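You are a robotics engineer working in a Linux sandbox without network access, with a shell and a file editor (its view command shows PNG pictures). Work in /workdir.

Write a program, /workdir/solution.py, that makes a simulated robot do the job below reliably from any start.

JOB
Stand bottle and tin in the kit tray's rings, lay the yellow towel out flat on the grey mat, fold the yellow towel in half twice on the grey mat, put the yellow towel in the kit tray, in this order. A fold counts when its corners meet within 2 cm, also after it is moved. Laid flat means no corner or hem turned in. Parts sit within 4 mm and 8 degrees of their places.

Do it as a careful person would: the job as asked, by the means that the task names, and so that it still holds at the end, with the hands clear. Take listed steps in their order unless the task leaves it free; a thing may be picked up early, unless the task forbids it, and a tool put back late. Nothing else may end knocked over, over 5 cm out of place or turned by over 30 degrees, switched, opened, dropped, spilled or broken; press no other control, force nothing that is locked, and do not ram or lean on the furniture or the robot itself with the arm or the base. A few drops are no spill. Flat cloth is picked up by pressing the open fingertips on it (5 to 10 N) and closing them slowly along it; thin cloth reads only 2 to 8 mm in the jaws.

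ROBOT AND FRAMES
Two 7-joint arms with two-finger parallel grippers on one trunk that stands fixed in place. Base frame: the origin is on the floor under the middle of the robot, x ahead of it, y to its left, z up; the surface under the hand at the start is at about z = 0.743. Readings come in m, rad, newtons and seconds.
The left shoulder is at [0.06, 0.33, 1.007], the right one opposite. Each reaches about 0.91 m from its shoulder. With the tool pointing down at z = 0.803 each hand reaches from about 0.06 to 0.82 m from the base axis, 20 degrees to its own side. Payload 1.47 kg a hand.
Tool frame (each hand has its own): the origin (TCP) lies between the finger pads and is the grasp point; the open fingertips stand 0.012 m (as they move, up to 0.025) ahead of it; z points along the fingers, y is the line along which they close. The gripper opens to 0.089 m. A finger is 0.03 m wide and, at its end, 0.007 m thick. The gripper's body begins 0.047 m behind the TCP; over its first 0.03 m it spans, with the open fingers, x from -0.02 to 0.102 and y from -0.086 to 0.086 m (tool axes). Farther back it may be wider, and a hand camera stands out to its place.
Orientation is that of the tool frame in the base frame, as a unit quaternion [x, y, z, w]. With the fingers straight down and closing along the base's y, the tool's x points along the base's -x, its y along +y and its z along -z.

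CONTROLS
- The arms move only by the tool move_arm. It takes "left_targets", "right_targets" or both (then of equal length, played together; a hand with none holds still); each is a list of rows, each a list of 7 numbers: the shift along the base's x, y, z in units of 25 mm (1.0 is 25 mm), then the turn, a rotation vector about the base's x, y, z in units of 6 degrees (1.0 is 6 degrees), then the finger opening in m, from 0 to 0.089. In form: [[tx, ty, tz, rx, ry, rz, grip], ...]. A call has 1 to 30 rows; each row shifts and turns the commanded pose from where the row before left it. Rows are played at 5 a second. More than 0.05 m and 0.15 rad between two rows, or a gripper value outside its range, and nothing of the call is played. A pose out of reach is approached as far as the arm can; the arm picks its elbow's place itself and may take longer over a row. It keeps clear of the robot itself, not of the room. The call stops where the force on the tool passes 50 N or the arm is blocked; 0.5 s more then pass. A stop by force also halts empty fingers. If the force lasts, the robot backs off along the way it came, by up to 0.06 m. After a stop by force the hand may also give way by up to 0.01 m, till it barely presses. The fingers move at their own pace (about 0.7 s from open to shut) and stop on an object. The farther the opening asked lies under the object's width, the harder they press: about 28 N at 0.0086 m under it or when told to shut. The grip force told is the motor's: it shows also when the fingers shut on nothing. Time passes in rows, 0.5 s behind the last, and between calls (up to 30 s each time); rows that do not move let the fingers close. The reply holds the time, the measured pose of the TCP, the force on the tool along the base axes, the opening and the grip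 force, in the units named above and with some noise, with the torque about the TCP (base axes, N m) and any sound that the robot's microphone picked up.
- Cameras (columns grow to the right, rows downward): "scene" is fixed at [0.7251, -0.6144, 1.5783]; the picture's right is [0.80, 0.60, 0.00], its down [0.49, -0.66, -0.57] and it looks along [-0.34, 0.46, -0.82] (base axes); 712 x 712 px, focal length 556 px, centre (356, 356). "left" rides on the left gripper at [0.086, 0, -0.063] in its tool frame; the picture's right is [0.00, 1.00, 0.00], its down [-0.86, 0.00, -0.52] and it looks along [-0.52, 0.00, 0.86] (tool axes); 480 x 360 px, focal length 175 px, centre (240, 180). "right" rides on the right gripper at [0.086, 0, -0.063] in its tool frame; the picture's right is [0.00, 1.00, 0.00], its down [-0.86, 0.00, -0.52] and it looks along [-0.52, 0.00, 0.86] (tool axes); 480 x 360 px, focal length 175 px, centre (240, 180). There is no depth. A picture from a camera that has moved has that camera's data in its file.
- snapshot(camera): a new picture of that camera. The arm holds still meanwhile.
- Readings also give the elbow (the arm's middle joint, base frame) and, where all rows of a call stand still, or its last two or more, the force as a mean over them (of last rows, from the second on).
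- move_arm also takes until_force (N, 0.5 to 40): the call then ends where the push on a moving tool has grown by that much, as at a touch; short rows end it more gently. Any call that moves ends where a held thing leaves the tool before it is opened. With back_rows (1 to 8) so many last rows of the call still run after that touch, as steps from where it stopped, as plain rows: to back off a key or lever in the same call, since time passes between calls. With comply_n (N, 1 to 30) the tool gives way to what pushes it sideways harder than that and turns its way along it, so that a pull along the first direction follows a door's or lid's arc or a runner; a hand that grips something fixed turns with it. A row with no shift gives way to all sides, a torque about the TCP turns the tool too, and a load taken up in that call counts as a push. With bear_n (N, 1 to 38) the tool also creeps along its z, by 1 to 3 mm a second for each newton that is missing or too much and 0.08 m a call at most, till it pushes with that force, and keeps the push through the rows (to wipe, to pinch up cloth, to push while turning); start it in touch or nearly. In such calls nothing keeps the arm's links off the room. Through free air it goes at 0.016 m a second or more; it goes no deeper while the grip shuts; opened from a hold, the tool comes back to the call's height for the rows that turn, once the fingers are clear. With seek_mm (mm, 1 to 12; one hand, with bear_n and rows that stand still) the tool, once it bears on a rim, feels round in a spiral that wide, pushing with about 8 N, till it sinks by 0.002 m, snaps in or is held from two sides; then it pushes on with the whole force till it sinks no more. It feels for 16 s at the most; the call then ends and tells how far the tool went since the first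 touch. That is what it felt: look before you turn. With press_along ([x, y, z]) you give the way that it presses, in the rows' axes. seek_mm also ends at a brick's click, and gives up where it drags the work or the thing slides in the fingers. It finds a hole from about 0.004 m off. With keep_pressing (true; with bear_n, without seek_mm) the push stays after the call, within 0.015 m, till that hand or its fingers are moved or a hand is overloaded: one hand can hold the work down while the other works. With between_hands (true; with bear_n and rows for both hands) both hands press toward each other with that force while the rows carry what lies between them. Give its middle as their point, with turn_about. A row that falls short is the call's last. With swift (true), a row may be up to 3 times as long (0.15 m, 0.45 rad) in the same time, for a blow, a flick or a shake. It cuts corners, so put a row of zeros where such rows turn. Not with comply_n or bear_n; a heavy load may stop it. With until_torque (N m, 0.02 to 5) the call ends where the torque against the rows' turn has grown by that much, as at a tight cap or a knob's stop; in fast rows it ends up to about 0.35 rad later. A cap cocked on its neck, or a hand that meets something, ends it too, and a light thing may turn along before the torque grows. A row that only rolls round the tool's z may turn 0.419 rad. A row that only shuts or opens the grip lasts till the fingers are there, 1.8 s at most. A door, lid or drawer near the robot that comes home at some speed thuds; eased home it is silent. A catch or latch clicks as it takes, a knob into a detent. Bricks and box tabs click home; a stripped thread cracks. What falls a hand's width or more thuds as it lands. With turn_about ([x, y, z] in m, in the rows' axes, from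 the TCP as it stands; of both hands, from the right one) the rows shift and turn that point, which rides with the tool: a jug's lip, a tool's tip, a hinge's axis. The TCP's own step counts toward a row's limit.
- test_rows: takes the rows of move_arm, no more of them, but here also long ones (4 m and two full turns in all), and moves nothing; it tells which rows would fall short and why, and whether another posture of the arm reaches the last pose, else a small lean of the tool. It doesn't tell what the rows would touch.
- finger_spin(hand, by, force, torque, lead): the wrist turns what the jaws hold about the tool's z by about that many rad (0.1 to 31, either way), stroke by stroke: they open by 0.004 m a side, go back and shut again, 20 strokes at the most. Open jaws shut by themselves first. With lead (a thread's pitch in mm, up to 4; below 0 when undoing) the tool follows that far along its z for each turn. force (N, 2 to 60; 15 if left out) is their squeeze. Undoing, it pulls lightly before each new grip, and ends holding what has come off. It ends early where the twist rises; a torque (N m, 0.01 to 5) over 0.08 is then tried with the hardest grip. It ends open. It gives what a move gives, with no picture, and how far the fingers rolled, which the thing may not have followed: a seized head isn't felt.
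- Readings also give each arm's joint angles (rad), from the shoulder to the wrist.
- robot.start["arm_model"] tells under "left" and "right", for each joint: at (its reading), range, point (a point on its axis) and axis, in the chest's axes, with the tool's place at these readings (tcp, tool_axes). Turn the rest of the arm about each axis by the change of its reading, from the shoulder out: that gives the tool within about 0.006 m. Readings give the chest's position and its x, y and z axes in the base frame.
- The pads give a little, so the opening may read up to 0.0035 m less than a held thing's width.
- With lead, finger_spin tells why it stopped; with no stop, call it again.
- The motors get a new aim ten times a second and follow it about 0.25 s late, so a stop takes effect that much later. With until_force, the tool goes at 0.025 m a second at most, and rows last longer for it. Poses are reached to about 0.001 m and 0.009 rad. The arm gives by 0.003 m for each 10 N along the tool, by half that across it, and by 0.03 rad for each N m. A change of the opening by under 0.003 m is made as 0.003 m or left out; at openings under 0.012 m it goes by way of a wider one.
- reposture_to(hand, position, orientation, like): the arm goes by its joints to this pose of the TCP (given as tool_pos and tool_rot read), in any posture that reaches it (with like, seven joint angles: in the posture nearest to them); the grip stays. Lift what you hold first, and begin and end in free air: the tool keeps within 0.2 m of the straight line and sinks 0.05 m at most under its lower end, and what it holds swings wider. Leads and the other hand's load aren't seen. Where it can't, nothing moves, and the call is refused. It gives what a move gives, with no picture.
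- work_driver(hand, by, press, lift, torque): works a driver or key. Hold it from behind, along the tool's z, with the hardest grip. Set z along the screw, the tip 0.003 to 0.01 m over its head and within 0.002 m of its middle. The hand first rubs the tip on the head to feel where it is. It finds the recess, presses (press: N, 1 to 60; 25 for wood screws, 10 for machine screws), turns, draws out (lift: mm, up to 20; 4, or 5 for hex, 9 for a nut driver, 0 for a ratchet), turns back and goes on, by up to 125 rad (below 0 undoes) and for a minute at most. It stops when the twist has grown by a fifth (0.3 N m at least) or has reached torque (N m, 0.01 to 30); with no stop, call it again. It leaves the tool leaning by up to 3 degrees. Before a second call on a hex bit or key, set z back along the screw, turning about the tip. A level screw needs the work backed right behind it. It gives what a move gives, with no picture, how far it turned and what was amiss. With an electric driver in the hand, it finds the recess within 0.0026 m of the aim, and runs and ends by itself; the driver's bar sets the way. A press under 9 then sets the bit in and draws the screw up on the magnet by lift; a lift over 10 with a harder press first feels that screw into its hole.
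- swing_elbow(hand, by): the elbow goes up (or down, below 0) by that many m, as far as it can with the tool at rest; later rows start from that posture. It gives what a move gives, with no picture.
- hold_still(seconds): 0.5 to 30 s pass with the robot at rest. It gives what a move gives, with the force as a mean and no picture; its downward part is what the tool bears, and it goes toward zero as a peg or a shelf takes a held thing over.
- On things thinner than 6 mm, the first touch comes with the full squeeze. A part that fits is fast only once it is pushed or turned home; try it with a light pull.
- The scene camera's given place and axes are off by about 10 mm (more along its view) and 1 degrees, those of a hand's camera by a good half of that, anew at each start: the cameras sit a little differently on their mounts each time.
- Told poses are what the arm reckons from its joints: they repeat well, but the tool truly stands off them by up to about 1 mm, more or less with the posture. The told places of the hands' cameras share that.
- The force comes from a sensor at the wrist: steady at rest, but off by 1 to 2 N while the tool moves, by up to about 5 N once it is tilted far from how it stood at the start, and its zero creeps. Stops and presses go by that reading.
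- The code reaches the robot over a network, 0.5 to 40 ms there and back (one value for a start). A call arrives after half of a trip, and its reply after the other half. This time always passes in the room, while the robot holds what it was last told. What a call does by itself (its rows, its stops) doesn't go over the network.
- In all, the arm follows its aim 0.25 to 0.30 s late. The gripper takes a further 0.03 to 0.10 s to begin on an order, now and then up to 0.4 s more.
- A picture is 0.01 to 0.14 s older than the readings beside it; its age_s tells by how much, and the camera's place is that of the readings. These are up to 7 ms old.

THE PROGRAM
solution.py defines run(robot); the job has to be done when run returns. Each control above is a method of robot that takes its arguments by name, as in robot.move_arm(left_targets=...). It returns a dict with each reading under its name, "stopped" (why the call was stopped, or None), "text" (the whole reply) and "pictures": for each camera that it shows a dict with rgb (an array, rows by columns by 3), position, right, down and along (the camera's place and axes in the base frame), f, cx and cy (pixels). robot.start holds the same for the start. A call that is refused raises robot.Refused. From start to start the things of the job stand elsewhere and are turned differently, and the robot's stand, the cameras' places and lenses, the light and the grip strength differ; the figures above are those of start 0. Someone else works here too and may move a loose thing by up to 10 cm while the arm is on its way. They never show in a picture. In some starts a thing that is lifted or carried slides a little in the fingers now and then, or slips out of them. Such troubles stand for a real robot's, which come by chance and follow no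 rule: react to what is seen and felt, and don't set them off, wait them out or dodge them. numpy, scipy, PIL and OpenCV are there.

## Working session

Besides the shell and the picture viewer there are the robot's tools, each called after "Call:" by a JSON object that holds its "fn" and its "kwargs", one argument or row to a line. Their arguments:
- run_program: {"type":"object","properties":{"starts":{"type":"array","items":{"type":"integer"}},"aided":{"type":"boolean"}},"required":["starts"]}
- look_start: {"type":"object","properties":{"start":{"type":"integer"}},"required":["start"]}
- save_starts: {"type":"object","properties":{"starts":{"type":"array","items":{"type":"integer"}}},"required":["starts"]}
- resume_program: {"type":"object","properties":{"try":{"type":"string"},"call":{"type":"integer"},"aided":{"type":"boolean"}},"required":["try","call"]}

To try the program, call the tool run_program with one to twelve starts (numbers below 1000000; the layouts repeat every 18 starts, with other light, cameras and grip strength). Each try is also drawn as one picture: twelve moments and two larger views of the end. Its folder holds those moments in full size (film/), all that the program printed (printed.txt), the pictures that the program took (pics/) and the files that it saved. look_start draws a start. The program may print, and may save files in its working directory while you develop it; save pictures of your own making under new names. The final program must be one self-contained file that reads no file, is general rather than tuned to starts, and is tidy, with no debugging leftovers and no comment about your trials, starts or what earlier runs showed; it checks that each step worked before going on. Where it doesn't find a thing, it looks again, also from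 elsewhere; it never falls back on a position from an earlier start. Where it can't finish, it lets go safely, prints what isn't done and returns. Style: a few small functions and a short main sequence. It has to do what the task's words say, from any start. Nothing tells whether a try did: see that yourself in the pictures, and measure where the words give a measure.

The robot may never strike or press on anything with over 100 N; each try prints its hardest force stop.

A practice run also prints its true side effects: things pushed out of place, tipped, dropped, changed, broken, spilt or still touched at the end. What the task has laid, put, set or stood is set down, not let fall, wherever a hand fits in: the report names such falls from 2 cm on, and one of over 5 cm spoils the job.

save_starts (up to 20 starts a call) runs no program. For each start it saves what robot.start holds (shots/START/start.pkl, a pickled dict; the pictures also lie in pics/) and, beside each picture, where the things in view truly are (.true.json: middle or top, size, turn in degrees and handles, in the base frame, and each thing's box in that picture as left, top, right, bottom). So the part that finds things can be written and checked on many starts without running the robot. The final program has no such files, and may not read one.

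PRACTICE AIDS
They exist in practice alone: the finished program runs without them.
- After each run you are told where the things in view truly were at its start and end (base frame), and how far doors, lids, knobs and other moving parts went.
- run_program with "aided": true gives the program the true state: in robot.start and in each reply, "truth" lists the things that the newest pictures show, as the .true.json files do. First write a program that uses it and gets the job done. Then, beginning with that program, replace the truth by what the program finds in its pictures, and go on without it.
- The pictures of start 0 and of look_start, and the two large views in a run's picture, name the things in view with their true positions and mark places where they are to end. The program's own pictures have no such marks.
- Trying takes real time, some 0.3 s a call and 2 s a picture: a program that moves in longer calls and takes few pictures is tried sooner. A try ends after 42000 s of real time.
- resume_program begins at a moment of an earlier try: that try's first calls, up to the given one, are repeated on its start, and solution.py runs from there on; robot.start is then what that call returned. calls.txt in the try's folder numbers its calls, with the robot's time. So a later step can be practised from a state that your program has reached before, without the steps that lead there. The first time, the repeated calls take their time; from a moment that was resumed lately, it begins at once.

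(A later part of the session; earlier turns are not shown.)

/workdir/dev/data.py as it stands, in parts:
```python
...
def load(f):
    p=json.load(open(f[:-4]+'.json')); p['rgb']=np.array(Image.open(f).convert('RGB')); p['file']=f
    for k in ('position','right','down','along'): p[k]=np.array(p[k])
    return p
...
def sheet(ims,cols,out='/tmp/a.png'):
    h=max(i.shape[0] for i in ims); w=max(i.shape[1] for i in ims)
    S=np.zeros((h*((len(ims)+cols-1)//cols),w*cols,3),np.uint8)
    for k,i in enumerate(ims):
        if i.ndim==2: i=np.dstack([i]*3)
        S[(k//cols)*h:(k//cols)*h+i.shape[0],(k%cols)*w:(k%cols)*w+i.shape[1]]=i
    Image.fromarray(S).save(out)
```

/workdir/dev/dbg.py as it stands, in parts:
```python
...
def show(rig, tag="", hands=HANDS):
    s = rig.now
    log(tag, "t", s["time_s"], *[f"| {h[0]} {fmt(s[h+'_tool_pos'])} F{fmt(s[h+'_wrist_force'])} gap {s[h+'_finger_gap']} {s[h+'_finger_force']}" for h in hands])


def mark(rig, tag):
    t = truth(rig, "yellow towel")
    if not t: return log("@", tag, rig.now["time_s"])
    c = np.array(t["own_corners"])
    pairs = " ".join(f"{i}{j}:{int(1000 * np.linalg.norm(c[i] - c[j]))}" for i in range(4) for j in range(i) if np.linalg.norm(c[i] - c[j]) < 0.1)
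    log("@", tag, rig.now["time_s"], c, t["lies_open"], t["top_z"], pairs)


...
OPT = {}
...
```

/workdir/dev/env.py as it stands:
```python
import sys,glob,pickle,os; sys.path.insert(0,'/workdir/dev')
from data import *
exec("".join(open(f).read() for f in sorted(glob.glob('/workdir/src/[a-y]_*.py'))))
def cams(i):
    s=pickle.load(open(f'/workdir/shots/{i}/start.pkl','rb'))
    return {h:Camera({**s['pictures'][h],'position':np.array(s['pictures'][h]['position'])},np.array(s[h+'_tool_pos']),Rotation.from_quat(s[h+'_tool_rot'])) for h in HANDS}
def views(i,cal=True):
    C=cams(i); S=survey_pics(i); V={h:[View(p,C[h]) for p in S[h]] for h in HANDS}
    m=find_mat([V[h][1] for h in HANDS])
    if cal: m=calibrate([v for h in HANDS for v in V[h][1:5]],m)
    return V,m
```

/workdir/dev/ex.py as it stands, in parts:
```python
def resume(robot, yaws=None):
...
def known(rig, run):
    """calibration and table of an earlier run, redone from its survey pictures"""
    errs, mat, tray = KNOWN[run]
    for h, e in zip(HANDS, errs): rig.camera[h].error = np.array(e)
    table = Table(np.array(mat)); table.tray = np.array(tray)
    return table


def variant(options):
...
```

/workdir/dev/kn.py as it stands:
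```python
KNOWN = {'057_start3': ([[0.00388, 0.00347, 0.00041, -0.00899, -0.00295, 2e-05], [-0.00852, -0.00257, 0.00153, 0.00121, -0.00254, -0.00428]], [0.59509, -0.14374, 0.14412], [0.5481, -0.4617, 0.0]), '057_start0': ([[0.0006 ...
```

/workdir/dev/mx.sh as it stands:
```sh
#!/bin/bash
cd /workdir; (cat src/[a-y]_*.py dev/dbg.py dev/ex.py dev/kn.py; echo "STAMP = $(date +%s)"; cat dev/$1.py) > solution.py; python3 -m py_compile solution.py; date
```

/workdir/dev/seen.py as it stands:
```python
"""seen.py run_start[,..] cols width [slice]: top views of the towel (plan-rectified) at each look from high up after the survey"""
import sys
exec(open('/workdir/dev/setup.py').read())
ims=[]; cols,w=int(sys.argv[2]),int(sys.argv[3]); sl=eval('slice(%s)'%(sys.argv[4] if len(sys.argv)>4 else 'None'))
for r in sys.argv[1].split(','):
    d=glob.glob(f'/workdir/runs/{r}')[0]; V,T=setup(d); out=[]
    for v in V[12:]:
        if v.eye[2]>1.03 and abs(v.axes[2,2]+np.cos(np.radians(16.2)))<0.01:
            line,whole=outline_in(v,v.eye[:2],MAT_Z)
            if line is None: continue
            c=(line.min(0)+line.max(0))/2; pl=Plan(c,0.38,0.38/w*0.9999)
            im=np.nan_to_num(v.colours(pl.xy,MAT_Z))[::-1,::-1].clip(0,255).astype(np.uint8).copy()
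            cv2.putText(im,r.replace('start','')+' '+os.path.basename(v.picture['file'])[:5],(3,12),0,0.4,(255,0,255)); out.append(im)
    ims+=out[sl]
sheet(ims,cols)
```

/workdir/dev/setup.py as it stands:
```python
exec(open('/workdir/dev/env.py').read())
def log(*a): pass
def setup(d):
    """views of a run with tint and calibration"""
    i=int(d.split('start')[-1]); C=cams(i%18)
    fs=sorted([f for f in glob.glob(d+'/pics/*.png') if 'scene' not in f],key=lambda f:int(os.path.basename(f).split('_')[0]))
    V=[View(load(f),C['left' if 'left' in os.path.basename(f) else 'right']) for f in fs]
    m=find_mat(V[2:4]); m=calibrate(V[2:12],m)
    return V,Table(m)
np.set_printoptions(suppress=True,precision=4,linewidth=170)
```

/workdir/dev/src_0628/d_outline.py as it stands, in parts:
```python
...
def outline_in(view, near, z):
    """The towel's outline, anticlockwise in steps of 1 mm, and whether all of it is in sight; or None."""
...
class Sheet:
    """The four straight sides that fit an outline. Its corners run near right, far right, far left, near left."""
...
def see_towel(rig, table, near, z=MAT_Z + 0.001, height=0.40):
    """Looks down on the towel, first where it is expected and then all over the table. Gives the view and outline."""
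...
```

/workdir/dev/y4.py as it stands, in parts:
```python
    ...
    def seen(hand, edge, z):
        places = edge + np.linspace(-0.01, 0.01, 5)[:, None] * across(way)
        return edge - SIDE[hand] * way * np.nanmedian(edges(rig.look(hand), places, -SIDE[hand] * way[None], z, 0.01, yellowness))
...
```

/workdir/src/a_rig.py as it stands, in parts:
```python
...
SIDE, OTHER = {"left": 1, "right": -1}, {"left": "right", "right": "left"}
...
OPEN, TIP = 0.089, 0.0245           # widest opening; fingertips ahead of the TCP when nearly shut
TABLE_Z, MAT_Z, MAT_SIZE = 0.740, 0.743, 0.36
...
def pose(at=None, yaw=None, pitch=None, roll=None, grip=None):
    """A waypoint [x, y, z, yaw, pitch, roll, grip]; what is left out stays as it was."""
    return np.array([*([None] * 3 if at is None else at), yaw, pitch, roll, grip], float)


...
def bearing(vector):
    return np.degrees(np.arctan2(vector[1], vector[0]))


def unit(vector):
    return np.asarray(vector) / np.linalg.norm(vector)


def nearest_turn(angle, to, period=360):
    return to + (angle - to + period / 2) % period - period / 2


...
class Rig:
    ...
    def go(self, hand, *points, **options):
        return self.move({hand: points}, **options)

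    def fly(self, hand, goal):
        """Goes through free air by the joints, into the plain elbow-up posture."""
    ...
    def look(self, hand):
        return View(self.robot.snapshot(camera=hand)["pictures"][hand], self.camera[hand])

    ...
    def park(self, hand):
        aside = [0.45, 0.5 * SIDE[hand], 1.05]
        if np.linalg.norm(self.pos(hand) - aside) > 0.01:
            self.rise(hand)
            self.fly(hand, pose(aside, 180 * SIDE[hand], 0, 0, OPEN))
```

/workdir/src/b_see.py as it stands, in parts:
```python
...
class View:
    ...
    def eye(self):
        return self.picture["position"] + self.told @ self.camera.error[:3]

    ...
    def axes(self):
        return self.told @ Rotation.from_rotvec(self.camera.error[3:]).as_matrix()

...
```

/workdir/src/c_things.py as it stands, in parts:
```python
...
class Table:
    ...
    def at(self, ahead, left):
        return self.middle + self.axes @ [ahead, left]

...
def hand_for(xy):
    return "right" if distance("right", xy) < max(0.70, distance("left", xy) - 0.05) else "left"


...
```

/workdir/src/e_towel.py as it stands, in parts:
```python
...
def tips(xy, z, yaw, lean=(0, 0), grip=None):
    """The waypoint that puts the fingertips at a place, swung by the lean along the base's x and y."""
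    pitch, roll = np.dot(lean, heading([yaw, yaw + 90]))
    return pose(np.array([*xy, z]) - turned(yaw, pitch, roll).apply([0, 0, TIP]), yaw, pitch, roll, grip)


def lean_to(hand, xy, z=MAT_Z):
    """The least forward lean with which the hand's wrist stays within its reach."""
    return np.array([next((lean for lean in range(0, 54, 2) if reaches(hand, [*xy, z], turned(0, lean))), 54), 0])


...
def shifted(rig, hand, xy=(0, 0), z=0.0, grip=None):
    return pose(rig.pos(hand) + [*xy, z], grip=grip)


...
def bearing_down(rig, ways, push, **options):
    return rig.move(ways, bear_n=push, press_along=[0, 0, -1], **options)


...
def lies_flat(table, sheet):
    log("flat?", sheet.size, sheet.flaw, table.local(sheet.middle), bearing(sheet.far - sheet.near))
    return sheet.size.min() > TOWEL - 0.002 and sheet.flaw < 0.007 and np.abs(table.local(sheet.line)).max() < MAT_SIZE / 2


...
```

View /tmp/a.png

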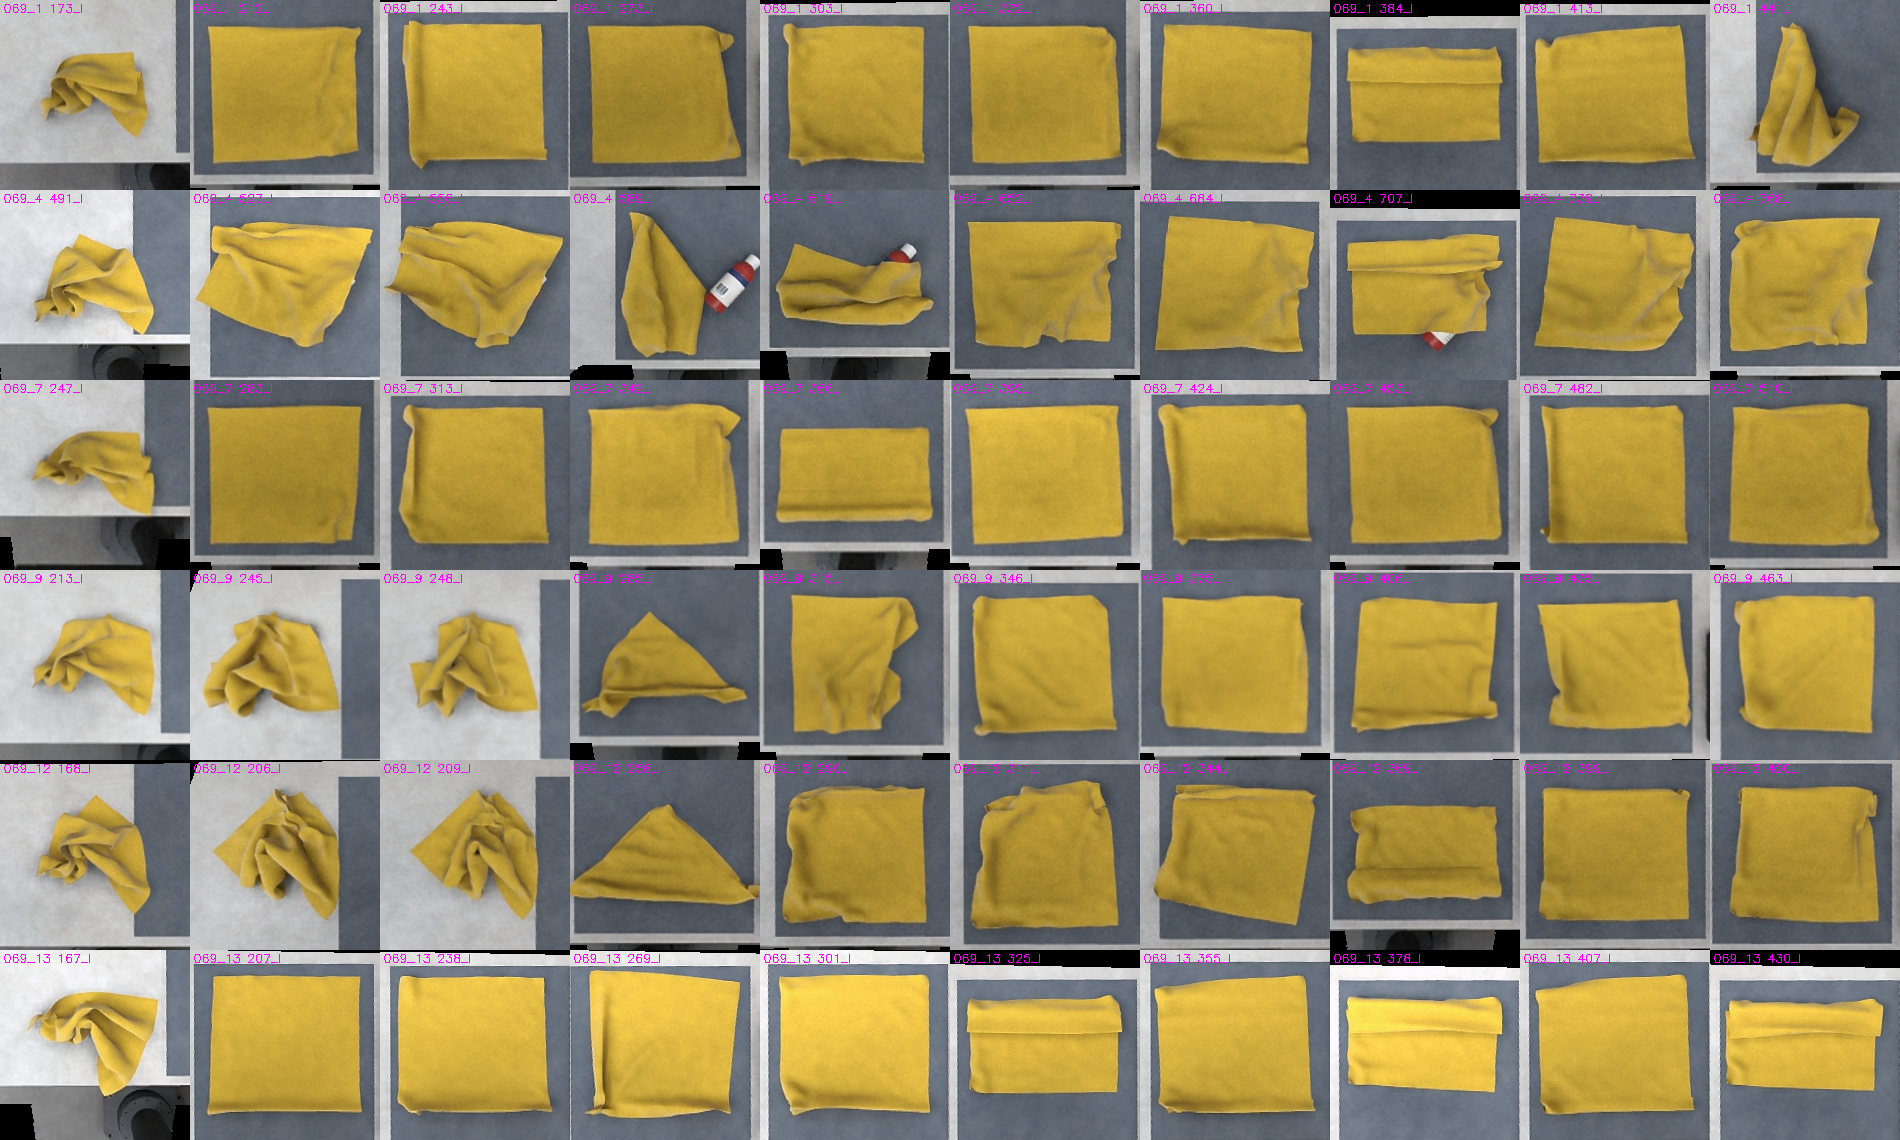

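```bash
cd /workdir && grep -h -A1 "^@ seen" runs/069_start2/log.txt | cut -c1-150 | sed -n '4,5p;10,11p'; grep -h -A1 "^@ seen" runs/069_start13/log.txt | cut -c1-150 | sed -n '4,5p';  grep -h -A1 "^@ seen" runs/069_start7/log.txt | cut -c1-150 | sed -n '4,5p'; grep -h -A1 "^@ seen" runs/069_start1/log.txt | cut -c1-150 | sed -n '4,5p'; for s in 3 6 9 12; do grep -m1 "^@ seen" runs/069_start$s/log.txt; grep -m1 SHAKE runs/069_start$s/log.txt; done; sed -n '1,/===== spread/p' runs/069_start4/log.txt | cut -c1-130 | tail -52 | tr '\n' '|'
```

```text
@ seen 279.2 [[.413 .165 .744] [.4 -.114 .75] [.636 -.14 .744] [.62 .152 .744]] .85 .758 
flat? [.2594 .292] .009 [-.0144 .008] -3.1
@ seen 377.1 [[.392 .156 .744] [.395 -.137 .75] [.648 -.14 .744] [.634 .154 .744]] .89 .759 
flat? [.2708 .2973] .0061 [-.0194 .0013] -.262
@ seen 250.6 [[.749 -.246 .744] [.743 .04 .758] [.49 .056 .744] [.499 -.242 .744]] .89 .758 
flat? [.2699 .2961] .005 [.0199 -.002] -.8004
@ seen 341.2 [[.34 .152 .744] [.348 -.128 .745] [.587 -.14 .744] [.584 .151 .744]] .89 .759 
flat? [.2718 .2934] .0106 [-.0181 .0002] -1.062
@ seen 251.6 [[.29 .095 .744] [.317 -.19 .753] [.555 -.189 .744] [.534 .101 .744]] .85 .767 
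flat? [.2627 .2879] .0126 [-.0173 -.0003] 1.465
@ seen 174.2 [[.512 .303 .741] [.544 .19 .741] [.454 .096 .741] [.655 .164 .741]] .31 .801 
SHAKE [[.6514 .1646] [.4576 .0972]] 1
@ seen 201.3 [[.465 .263 .752] [.515 .179 .741] [.451 .023 .778] [.638 .136 .741]] .32 .801 10:98
SHAKE [[.6338 .1379] [.4443 .0159]] 1
@ seen 226.8 [[.405 .49 .752] [.448 .404 .741] [.35 .267 .741] [.557 .339 .742]] .34 .802 10:96
SHAKE [[.5526 .3395] [.3532 .2691]] 1
@ seen 177.9 [[.486 .283 .741] [.521 .201 .741] [.41 .086 .744] [.65 .162 .741]] .33 .806 10:89
SHAKE [[.6469 .1622] [.4127 .0848]] 1
  carried True [true [.559 -.407] .789 1]|ring [.6446 -.4056] .5167|  slid 9 4494|  carried True [true [.646 -.406] .78 0]|  lowered [-.0003 .0002 .0366]|  rim [-.02 .08 -.01] [-.4 -.4 -1.] [true [.645 -.407] .772 0]|  lowered [-.0002 .0001 .0383]|  rim [-.06 .15 .] [-.5 -.1 -.8] [true [.647 -.406] .774 0]|  lowered [.0006 .0003 .0395]|  rim [.02 -.04 .] [1.1 .1 -.5] [true [.65 -.405] .775 0]|  carried True [true [.467 -.074] .782 1]|  lowered [.0005 -.0004 .0081]|tray [.4988 -.3617 .] [[.498 -.363 .744] -90.0]|located bottle right [.4659 -.0728] None [true [.467 -.074] .743 0]|  gripped .042 [true [.467 -.073] .743 1]|   !! stop 333.9 stopped in row 4 (right hand): the held thing left the tool; the commanded pose is now the measured one|  carried False [true [.465 -.097] .739 22]|tray [.4991 -.3618 .] [[.498 -.363 .744] -90.0]|located bottle right [.4624 -.1778] [[.4631 -.164] [-.0206 -.9998]] [true [.464 -.154] .735 90]|  gripped .0416 [true [.464 -.154] .734 90]|  carried True [true [.464 -.154] .781 90]|  lowered [-.0003 -.0005 .]|located bottle right [.5365 -.1145] [[.5256 -.1038] [.7302 -.6833]] [true [.517 -.098] .734 90]|  gripped .0416 [true [.517 -.098] .734 90]|  carried True [true [.518 -.096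] .78 90]|  lowered [.0001 -.0001 .0004]|located bottle right [.5358 -.113] [[.5249 -.1025] [.7226 -.6913]] [true [.517 -.096] .734 90]|  gripped .0416 [true [.518 -.095] .734 90]|  carried True [true [.519 -.094] .735 59]|  lowered [-. -.0006 .0454]|located bottle right [.5492 -.1272] [[.5394 -.117] [.7249 -.6888]] [true [.531 -.111] .734 90]|  gripped .042 [true [.532 -.109] .734 90]|  carried True [true [.534 -.109] .78 90]|  lowered [-.0001 .0004 .001]|located bottle right [.5351 -.1143] [[.5249 -.1039] [.7238 -.69]] [true [.517 -.097] .734 90]|  gripped .0416 [true [.519 -.096] .734 90]|  carried True [true [.519 -.097] .781 90]|  lowered [-.0006 -.0001 .0001]|located bottle right [.5354 -.1151] [[.5252 -.1046] [.7296 -.6839]] [true [.517 -.098] .734 90]|  gripped .0416 [true [.518 -.097] .734 90]|  carried True [true [.518 -.097] .78 90]|  lowered [-.0003 .0004 .0005]|located bottle right [.5349 -.1137] [[.5247 -.1031] [.7266 -.687]] [true [.517 -.097] .734 90]|  gripped .0416 [true [.518 -.095] .734 90]|  carried True [true [.518 -.096] .781 90]|  lowered [-.0004 .0001 .0001]|located bottle right [.535 -.1147] [[.5241 -.104] [.7292 -.6843]] [true [.517 -.098] .734 90]|  gripped .0416 [true [.517 -.097] .734 90]|  carried True [true [.518 -.097] .782 90]|  lowered [.0004 -.0001 .]|TROUBLE the bottle could not be brought to the mat|===== spread|
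```

```bash
cd /workdir && cat > /tmp/t.py <<'E'
exec(open('dev/setup.py').read())
ims=[]
for s in (3,6,9,12,0,13):
    V,T=setup(f'runs/069_start{s}')
    k=next(i for i,v in enumerate(V) if i>12 and v.eye[2]>1.03 and abs(v.axes[2,2]+np.cos(np.radians(16.2)))<0.01)
    ims+=[V[k].picture['rgb'],V[k+1].picture['rgb']]
sheet(ims,4)
E
python3 /tmp/t.py
```

```text
(no output)
```

View /tmp/a.png

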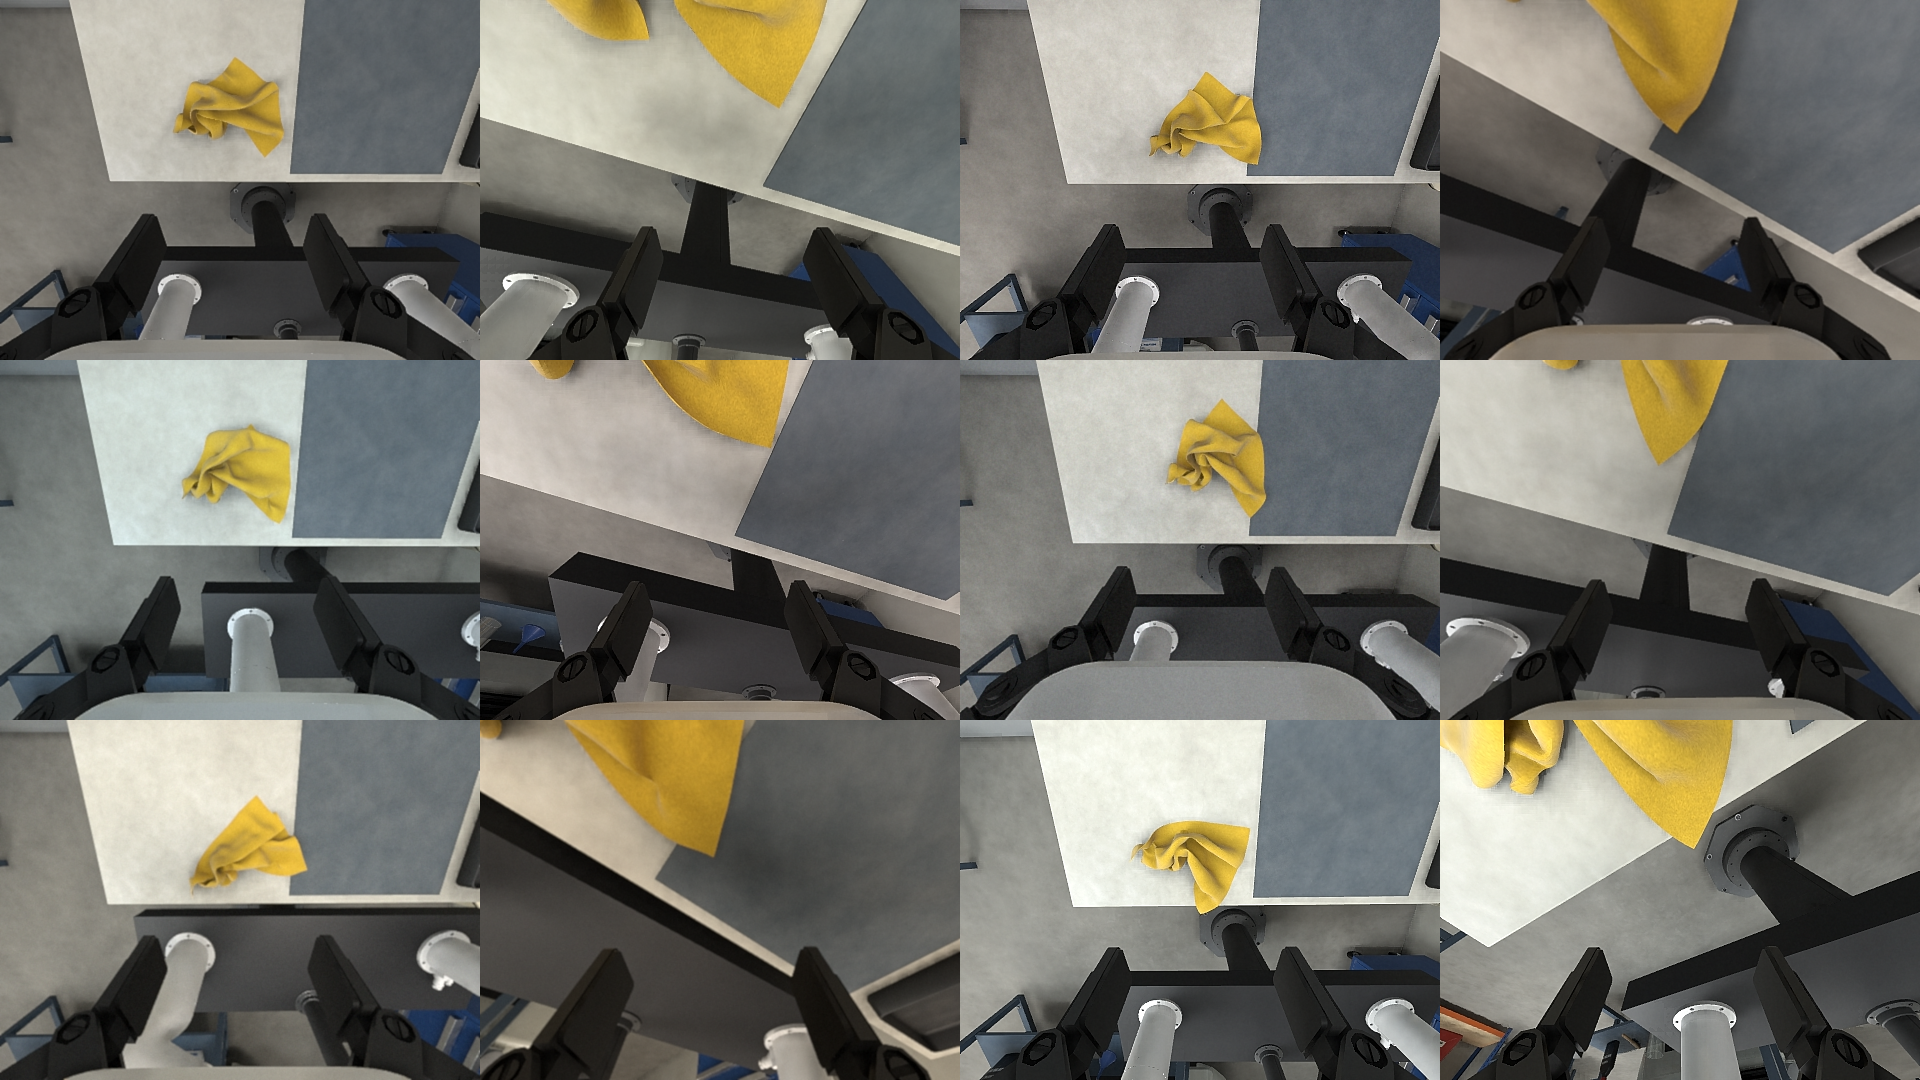

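```bash
cd /workdir && cat dev/known.py | head -20; python3 dev/known.py 069_start13; python3 dev/known.py 069_start1; grep -n "" runs/069_start13/calls.txt | sed -n '200,210p' | cut -c1-120; cat dev/y5.py | head -30
```

```text
"""known.py runs... : writes dev/kn.py with calibration of runs"""
import sys,re
exec(open('/workdir/dev/env.py').read())
try: exec(open('/workdir/dev/kn.py').read())
except Exception: KNOWN={}
for run in sys.argv[1:]:
    d=f'/workdir/runs/{run}'; i=int(run.split('start')[1])
    s=pickle.load(open(f'/workdir/shots/{i%18}/start.pkl','rb'))
    S={h:pics(d,h) for h in HANDS}
    C={h:Camera(S[h][0],np.array(s[h+'_tool_pos']),Rotation.from_quat(s[h+'_tool_rot'])) for h in HANDS}
    V={h:[View(p,C[h]) for p in S[h][1:6]] for h in HANDS}
    m=calibrate(V['left']+V['right'],find_mat([V[h][0] for h in HANDS]))
    KNOWN[run]=([C[h].error.round(5).tolist() for h in HANDS],m.round(5).tolist(),[round(float(m[0])-.047,4),round(float(m[1])-.318,4),0.0])
    print(run,KNOWN[run][1])
open('/workdir/dev/kn.py','w').write('KNOWN = '+repr(KNOWN)+'\n')
069_start13 [0.5945, -0.0944, 0.14075]
069_start1 [0.4449, -0.04508, 0.07387]
200:200 282.8 s move_arm
201:201 285.3 s move_arm
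202:202 288.4 s move_arm
203:203 289.2 s move_arm
204:204 289.9 s move_arm
205:205 296.0 s move_arm
206:206 299.2 s move_arm
207:207 300.1 s move_arm
208:208 303.3 s reposture_to
209:209 304.6 s move_arm
210:210 307.4 s reposture_to
def run(robot):
    variant([dict(sp=-0.002, rl=10, drag=0.009, g=0.034, bite=0.022, roll=10, push=3),
             dict(bite=0.032, roll=8, drag=0.007)])
    rig = resume(robot); table = known(rig, "057_start3")
    sheet = Sheet(outline_in(rig.look("left"), table.middle, MAT_Z + 0.003)[0])
    fold_along(rig, table, sheet)
    mark(rig, "FOLDED")
    sheet = Sheet(see_towel(rig, table, table.at(-0.047, -0.045), MAT_Z + 0.004, 0.3)[1])
    log(sheet.corners, sheet.size, sheet.flaw)
    drag_to_tray(rig, table, sheet)
    mark(rig, "RESULT")
    rig.look_from("right", [*table.tray[:2], 1.0])
```

```bash
cd /workdir && awk '$2>244 && $2<254' runs/069_start13/calls.txt; echo; awk '$2>245 && $2<255' runs/069_start1/calls.txt
cat > dev/y6.py <<'E'
def stroke(rig, table, hem, way, length, steps=1):
    """Presses one open hand on the middle of a hem and draws the towel along by it."""
    place = hem - 0.02 * way
    hand = hand_for(place + way * length)
    yaw = nearest_turn(bearing(way), 180 * SIDE[hand] - 1 * SIDE[hand], 180)
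    rig.park(OTHER[hand])
    lean = lean_to(hand, place + way * length)
    rig.fly(hand, tips(place, 0.85, yaw, lean, OPEN))
    rig.go(hand, tips(place, 0.76, yaw, lean), step=0.03)
    rig.go(hand, tips(place, 0.72, yaw, lean), until_force=4)
    for k in range(steps):
        bearing_down(rig, {hand: [pose(), shifted(rig, hand, way * length / steps)]}, 4, step=OPT["speed"])
        mark(rig, "drag"); show(rig, "", [hand])
    rig.go(hand, shifted(rig, hand, z=0.1))


def run(robot):
    variant([dict(speed=0.01)])
    rig = resume(robot); table = known(rig, "069_start13")
    sheet = Sheet(outline_in(rig.look("left"), table.middle, MAT_Z)[0])
    mark(rig, "before")
    stroke(rig, table, sheet.far, unit(sheet.far - sheet.near), 0.10, 4)
    sheet = Sheet(see_towel(rig, table, table.at(0.08, 0))[1]); mark(rig, "seen"); lies_flat(table, sheet)
    way = unit(sheet.near - sheet.far)
    stroke(rig, table, sheet.near, way, (table.middle - sheet.middle) @ way, 2)
    sheet = Sheet(see_towel(rig, table, table.middle)[1]); mark(rig, "seen"); lies_flat(table, sheet)
E
dev/mx.sh y6
```

```text
181 245.8 s reposture_to
182 246.5 s move_arm
183 249.3 s reposture_to
184 250.6 s move_arm
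185 250.6 s snapshot
186 250.8 s snapshot
187 252.0 s reposture_to
188 252.8 s move_arm

183 245.5 s reposture_to
184 246.8 s move_arm
185 250.3 s reposture_to
186 251.6 s move_arm
187 251.6 s snapshot
188 251.8 s snapshot
189 254.5 s move_arm
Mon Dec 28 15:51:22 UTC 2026
```

Call:
{"fn": "resume_program", "kwargs": {
  "try": "069_start13",
  "call": 184,
  "aided": true
}}

```text
start 13: the program ran to its end; ended at 296 s after 53 calls; force stops 0; side effects: none; picture: runs/070_start13/film.png
truly, at the start (base frame, m): polish bottle middle [0.902, 0.147, 0.801], turned -110.0 degrees; wax tin middle [0.752, 0.169, 0.76], turned -151.0 degrees; yellow towel middle [0.511, 0.231, 0.756], its own corners [[0.504, 0.349, 0.789], [0.527, 0.265, 0.741], [0.372, 0.21, 0.732], [0.567, 0.102, 0.742]], 33% lying open; grey mat top [0.595, -0.095, 0.743], turned -90.0 degrees; kit tray top [0.548, -0.413, 0.744], turned -90.0 degrees; kit tray middle [0.581, -0.413, 0.757], turned -90.0 degrees
truly, at the end (base frame, m): polish bottle middle [0.695, -0.458, 0.805], turned -111.0 degrees; wax tin middle [0.693, -0.357, 0.764], turned -151.0 degrees; yellow towel middle [0.674, -0.179, 0.75], its own corners [[0.791, -0.237, 0.741], [0.845, -0.16, 0.741], [0.681, -0.268, 0.763], [0.501, -0.255, 0.744]], 50% lying open; grey mat top [0.595, -0.095, 0.743], turned -90.0 degrees; kit tray top [0.548, -0.413, 0.744], turned -90.0 degrees; kit tray middle [0.581, -0.413, 0.757], turned -90.0 degrees
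```

```bash
cd /workdir; cat $(ls -d runs/* | tail -1)/log.txt | cut -c1-170
```

```text
OPT 0 {'speed': 0.01} 16:03:55
@ before 235.8 [[.727 -.308 .741] [.644 -.124 .753] [.719 -.256 .755] [.505 -.242 .744]] .36 .797 20:54
@ drag 247.0 [[.751 -.31 .741] [.652 -.118 .749] [.719 -.257 .746] [.504 -.238 .744]] .41 .775 20:62
 t 247.0 | r [.7436 -.1979 .7592] F[-1.7 -.4 3.9] gap 0.089 1.0
@ drag 248.4 [[.777 -.307 .741] [.665 -.113 .747] [.722 -.255 .749] [.504 -.238 .744]] .43 .776 20:76
 t 248.4 | r [.7678 -.1976 .7585] F[-2.1 -.3 3.2] gap 0.0893 1.4
@ drag 249.7 [[.799 -.309 .741] [.694 -.103 .748] [.723 -.256 .751] [.516 -.225 .744]] .46 .775 20:93
 t 249.7 | r [.7936 -.1985 .7568] F[. -.4 1.5] gap 0.089 0.8
@ drag 251.1 [[.824 -.31 .741] [.72 -.098 .75] [.727 -.256 .747] [.539 -.226 .744]] .48 .774 
 t 251.1 | r [.8193 -.1991 .7561] F[-.9 -.6 3.9] gap 0.089 1.2
   !! 253.5 right hand : row 3 (row 3: the arm is stretched; short by 0.009 m and 0.0 rad)
@ seen 268.3 [[.859 -.175 .741] [.889 -.158 .742] [.764 -.245 .749] [.588 -.219 .744]] .4 .779 10:34
flat? [.2964 .1323] .0651 [.1545 -.0834] 14.5
@ drag 275.7 [[.833 -.177 .741] [.858 -.148 .741] [.746 -.241 .758] [.556 -.239 .744]] .42 .775 10:38
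 t 275.7 | r [.5641 -.2249 .7555] F[2.9 .9 3.8] gap 0.0893 1.5
@ drag 277.8 [[.791 -.237 .741] [.845 -.16 .741] [.68 -.266 .763] [.5 -.257 .744]] .49 .768 10:94
 t 277.8 | r [.5019 -.2414 .7545] F[3.1 .8 2.7] gap 0.0896 1.5
@ seen 295.6 [[.791 -.237 .741] [.845 -.16 .741] [.681 -.268 .763] [.501 -.255 .744]] .5 .769 10:94
flat? [.3385 .1419] .0714 [.0734 -.0879] 13.0
```

```bash
cd /workdir && awk '$2>497 && $2<512' runs/069_start0/calls.txt; grep -A8 "@ seen 498" runs/069_start0/log.txt | cut -c1-260; python3 - <<'E'
import pickle
s=pickle.load(open('/workdir/shots/0/start.pkl','rb'))
print([k for k in s]); 
for i in (0,1,2): 
    s=pickle.load(open(f'/workdir/shots/{i}/start.pkl','rb')); print(s['left_tool_pos'],s['right_tool_pos'])
E
cp shots/0/pics/000_scene.png /tmp/a.png
```

```text
361 498.1 s move_arm
362 498.1 s snapshot
363 498.2 s snapshot
364 500.6 s move_arm
365 501.7 s reposture_to
366 502.6 s move_arm
367 505.1 s move_arm
368 507.4 s move_arm
369 508.7 s move_arm
@ seen 498.1 [[.24 .054 .744] [.247 -.24 .754] [.485 -.242 .744] [.483 .052 .744]] .92 .757 
flat? [.2732 .2984] .0062 [-.0204 .0002] .3142
SHAKE [[.5095 .0588] [.2413 .052]] -1
refused right [.22 .02 .9 -178.5 . . .09] it found no way there; nothing moved
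   !! 500.6 right hand : row 9 (row 9: the arm would meet the other arm; short by 0.005 m and 0.0 rad)
   !! stop 502.6 stopped in row 3 (right hand): the force on the tool passed its limit at 50 N (the readings are from after the stop) (hand on the other arm); the comm
pinch [[left .008]]
again [.0142 .0078] 1.005
pinch [[right .0024]]
['stopped', 'text', 'time_s', 'left_tool_pos', 'left_tool_rot', 'left_wrist_force', 'left_ft_torque', 'left_finger_gap', 'left_finger_force', 'left_joint angles', 'left_elbow', 'right_tool_pos', 'right_tool_rot', 'right_wrist_force', 'right_ft_torque', 'right_finger_gap', 'right_finger_force', 'right_joint angles', 'right_elbow', 'chest position', 'chest axes', 'pictures', 'arm_model']
[0.4358, 0.158, 1.0167] [0.4278, -0.1754, 1.0272]
[0.4467, 0.2853, 1.0389] [0.4519, -0.1021, 1.0158]
[0.4393, 0.2493, 1.026] [0.4371, -0.1514, 1.0144]
```

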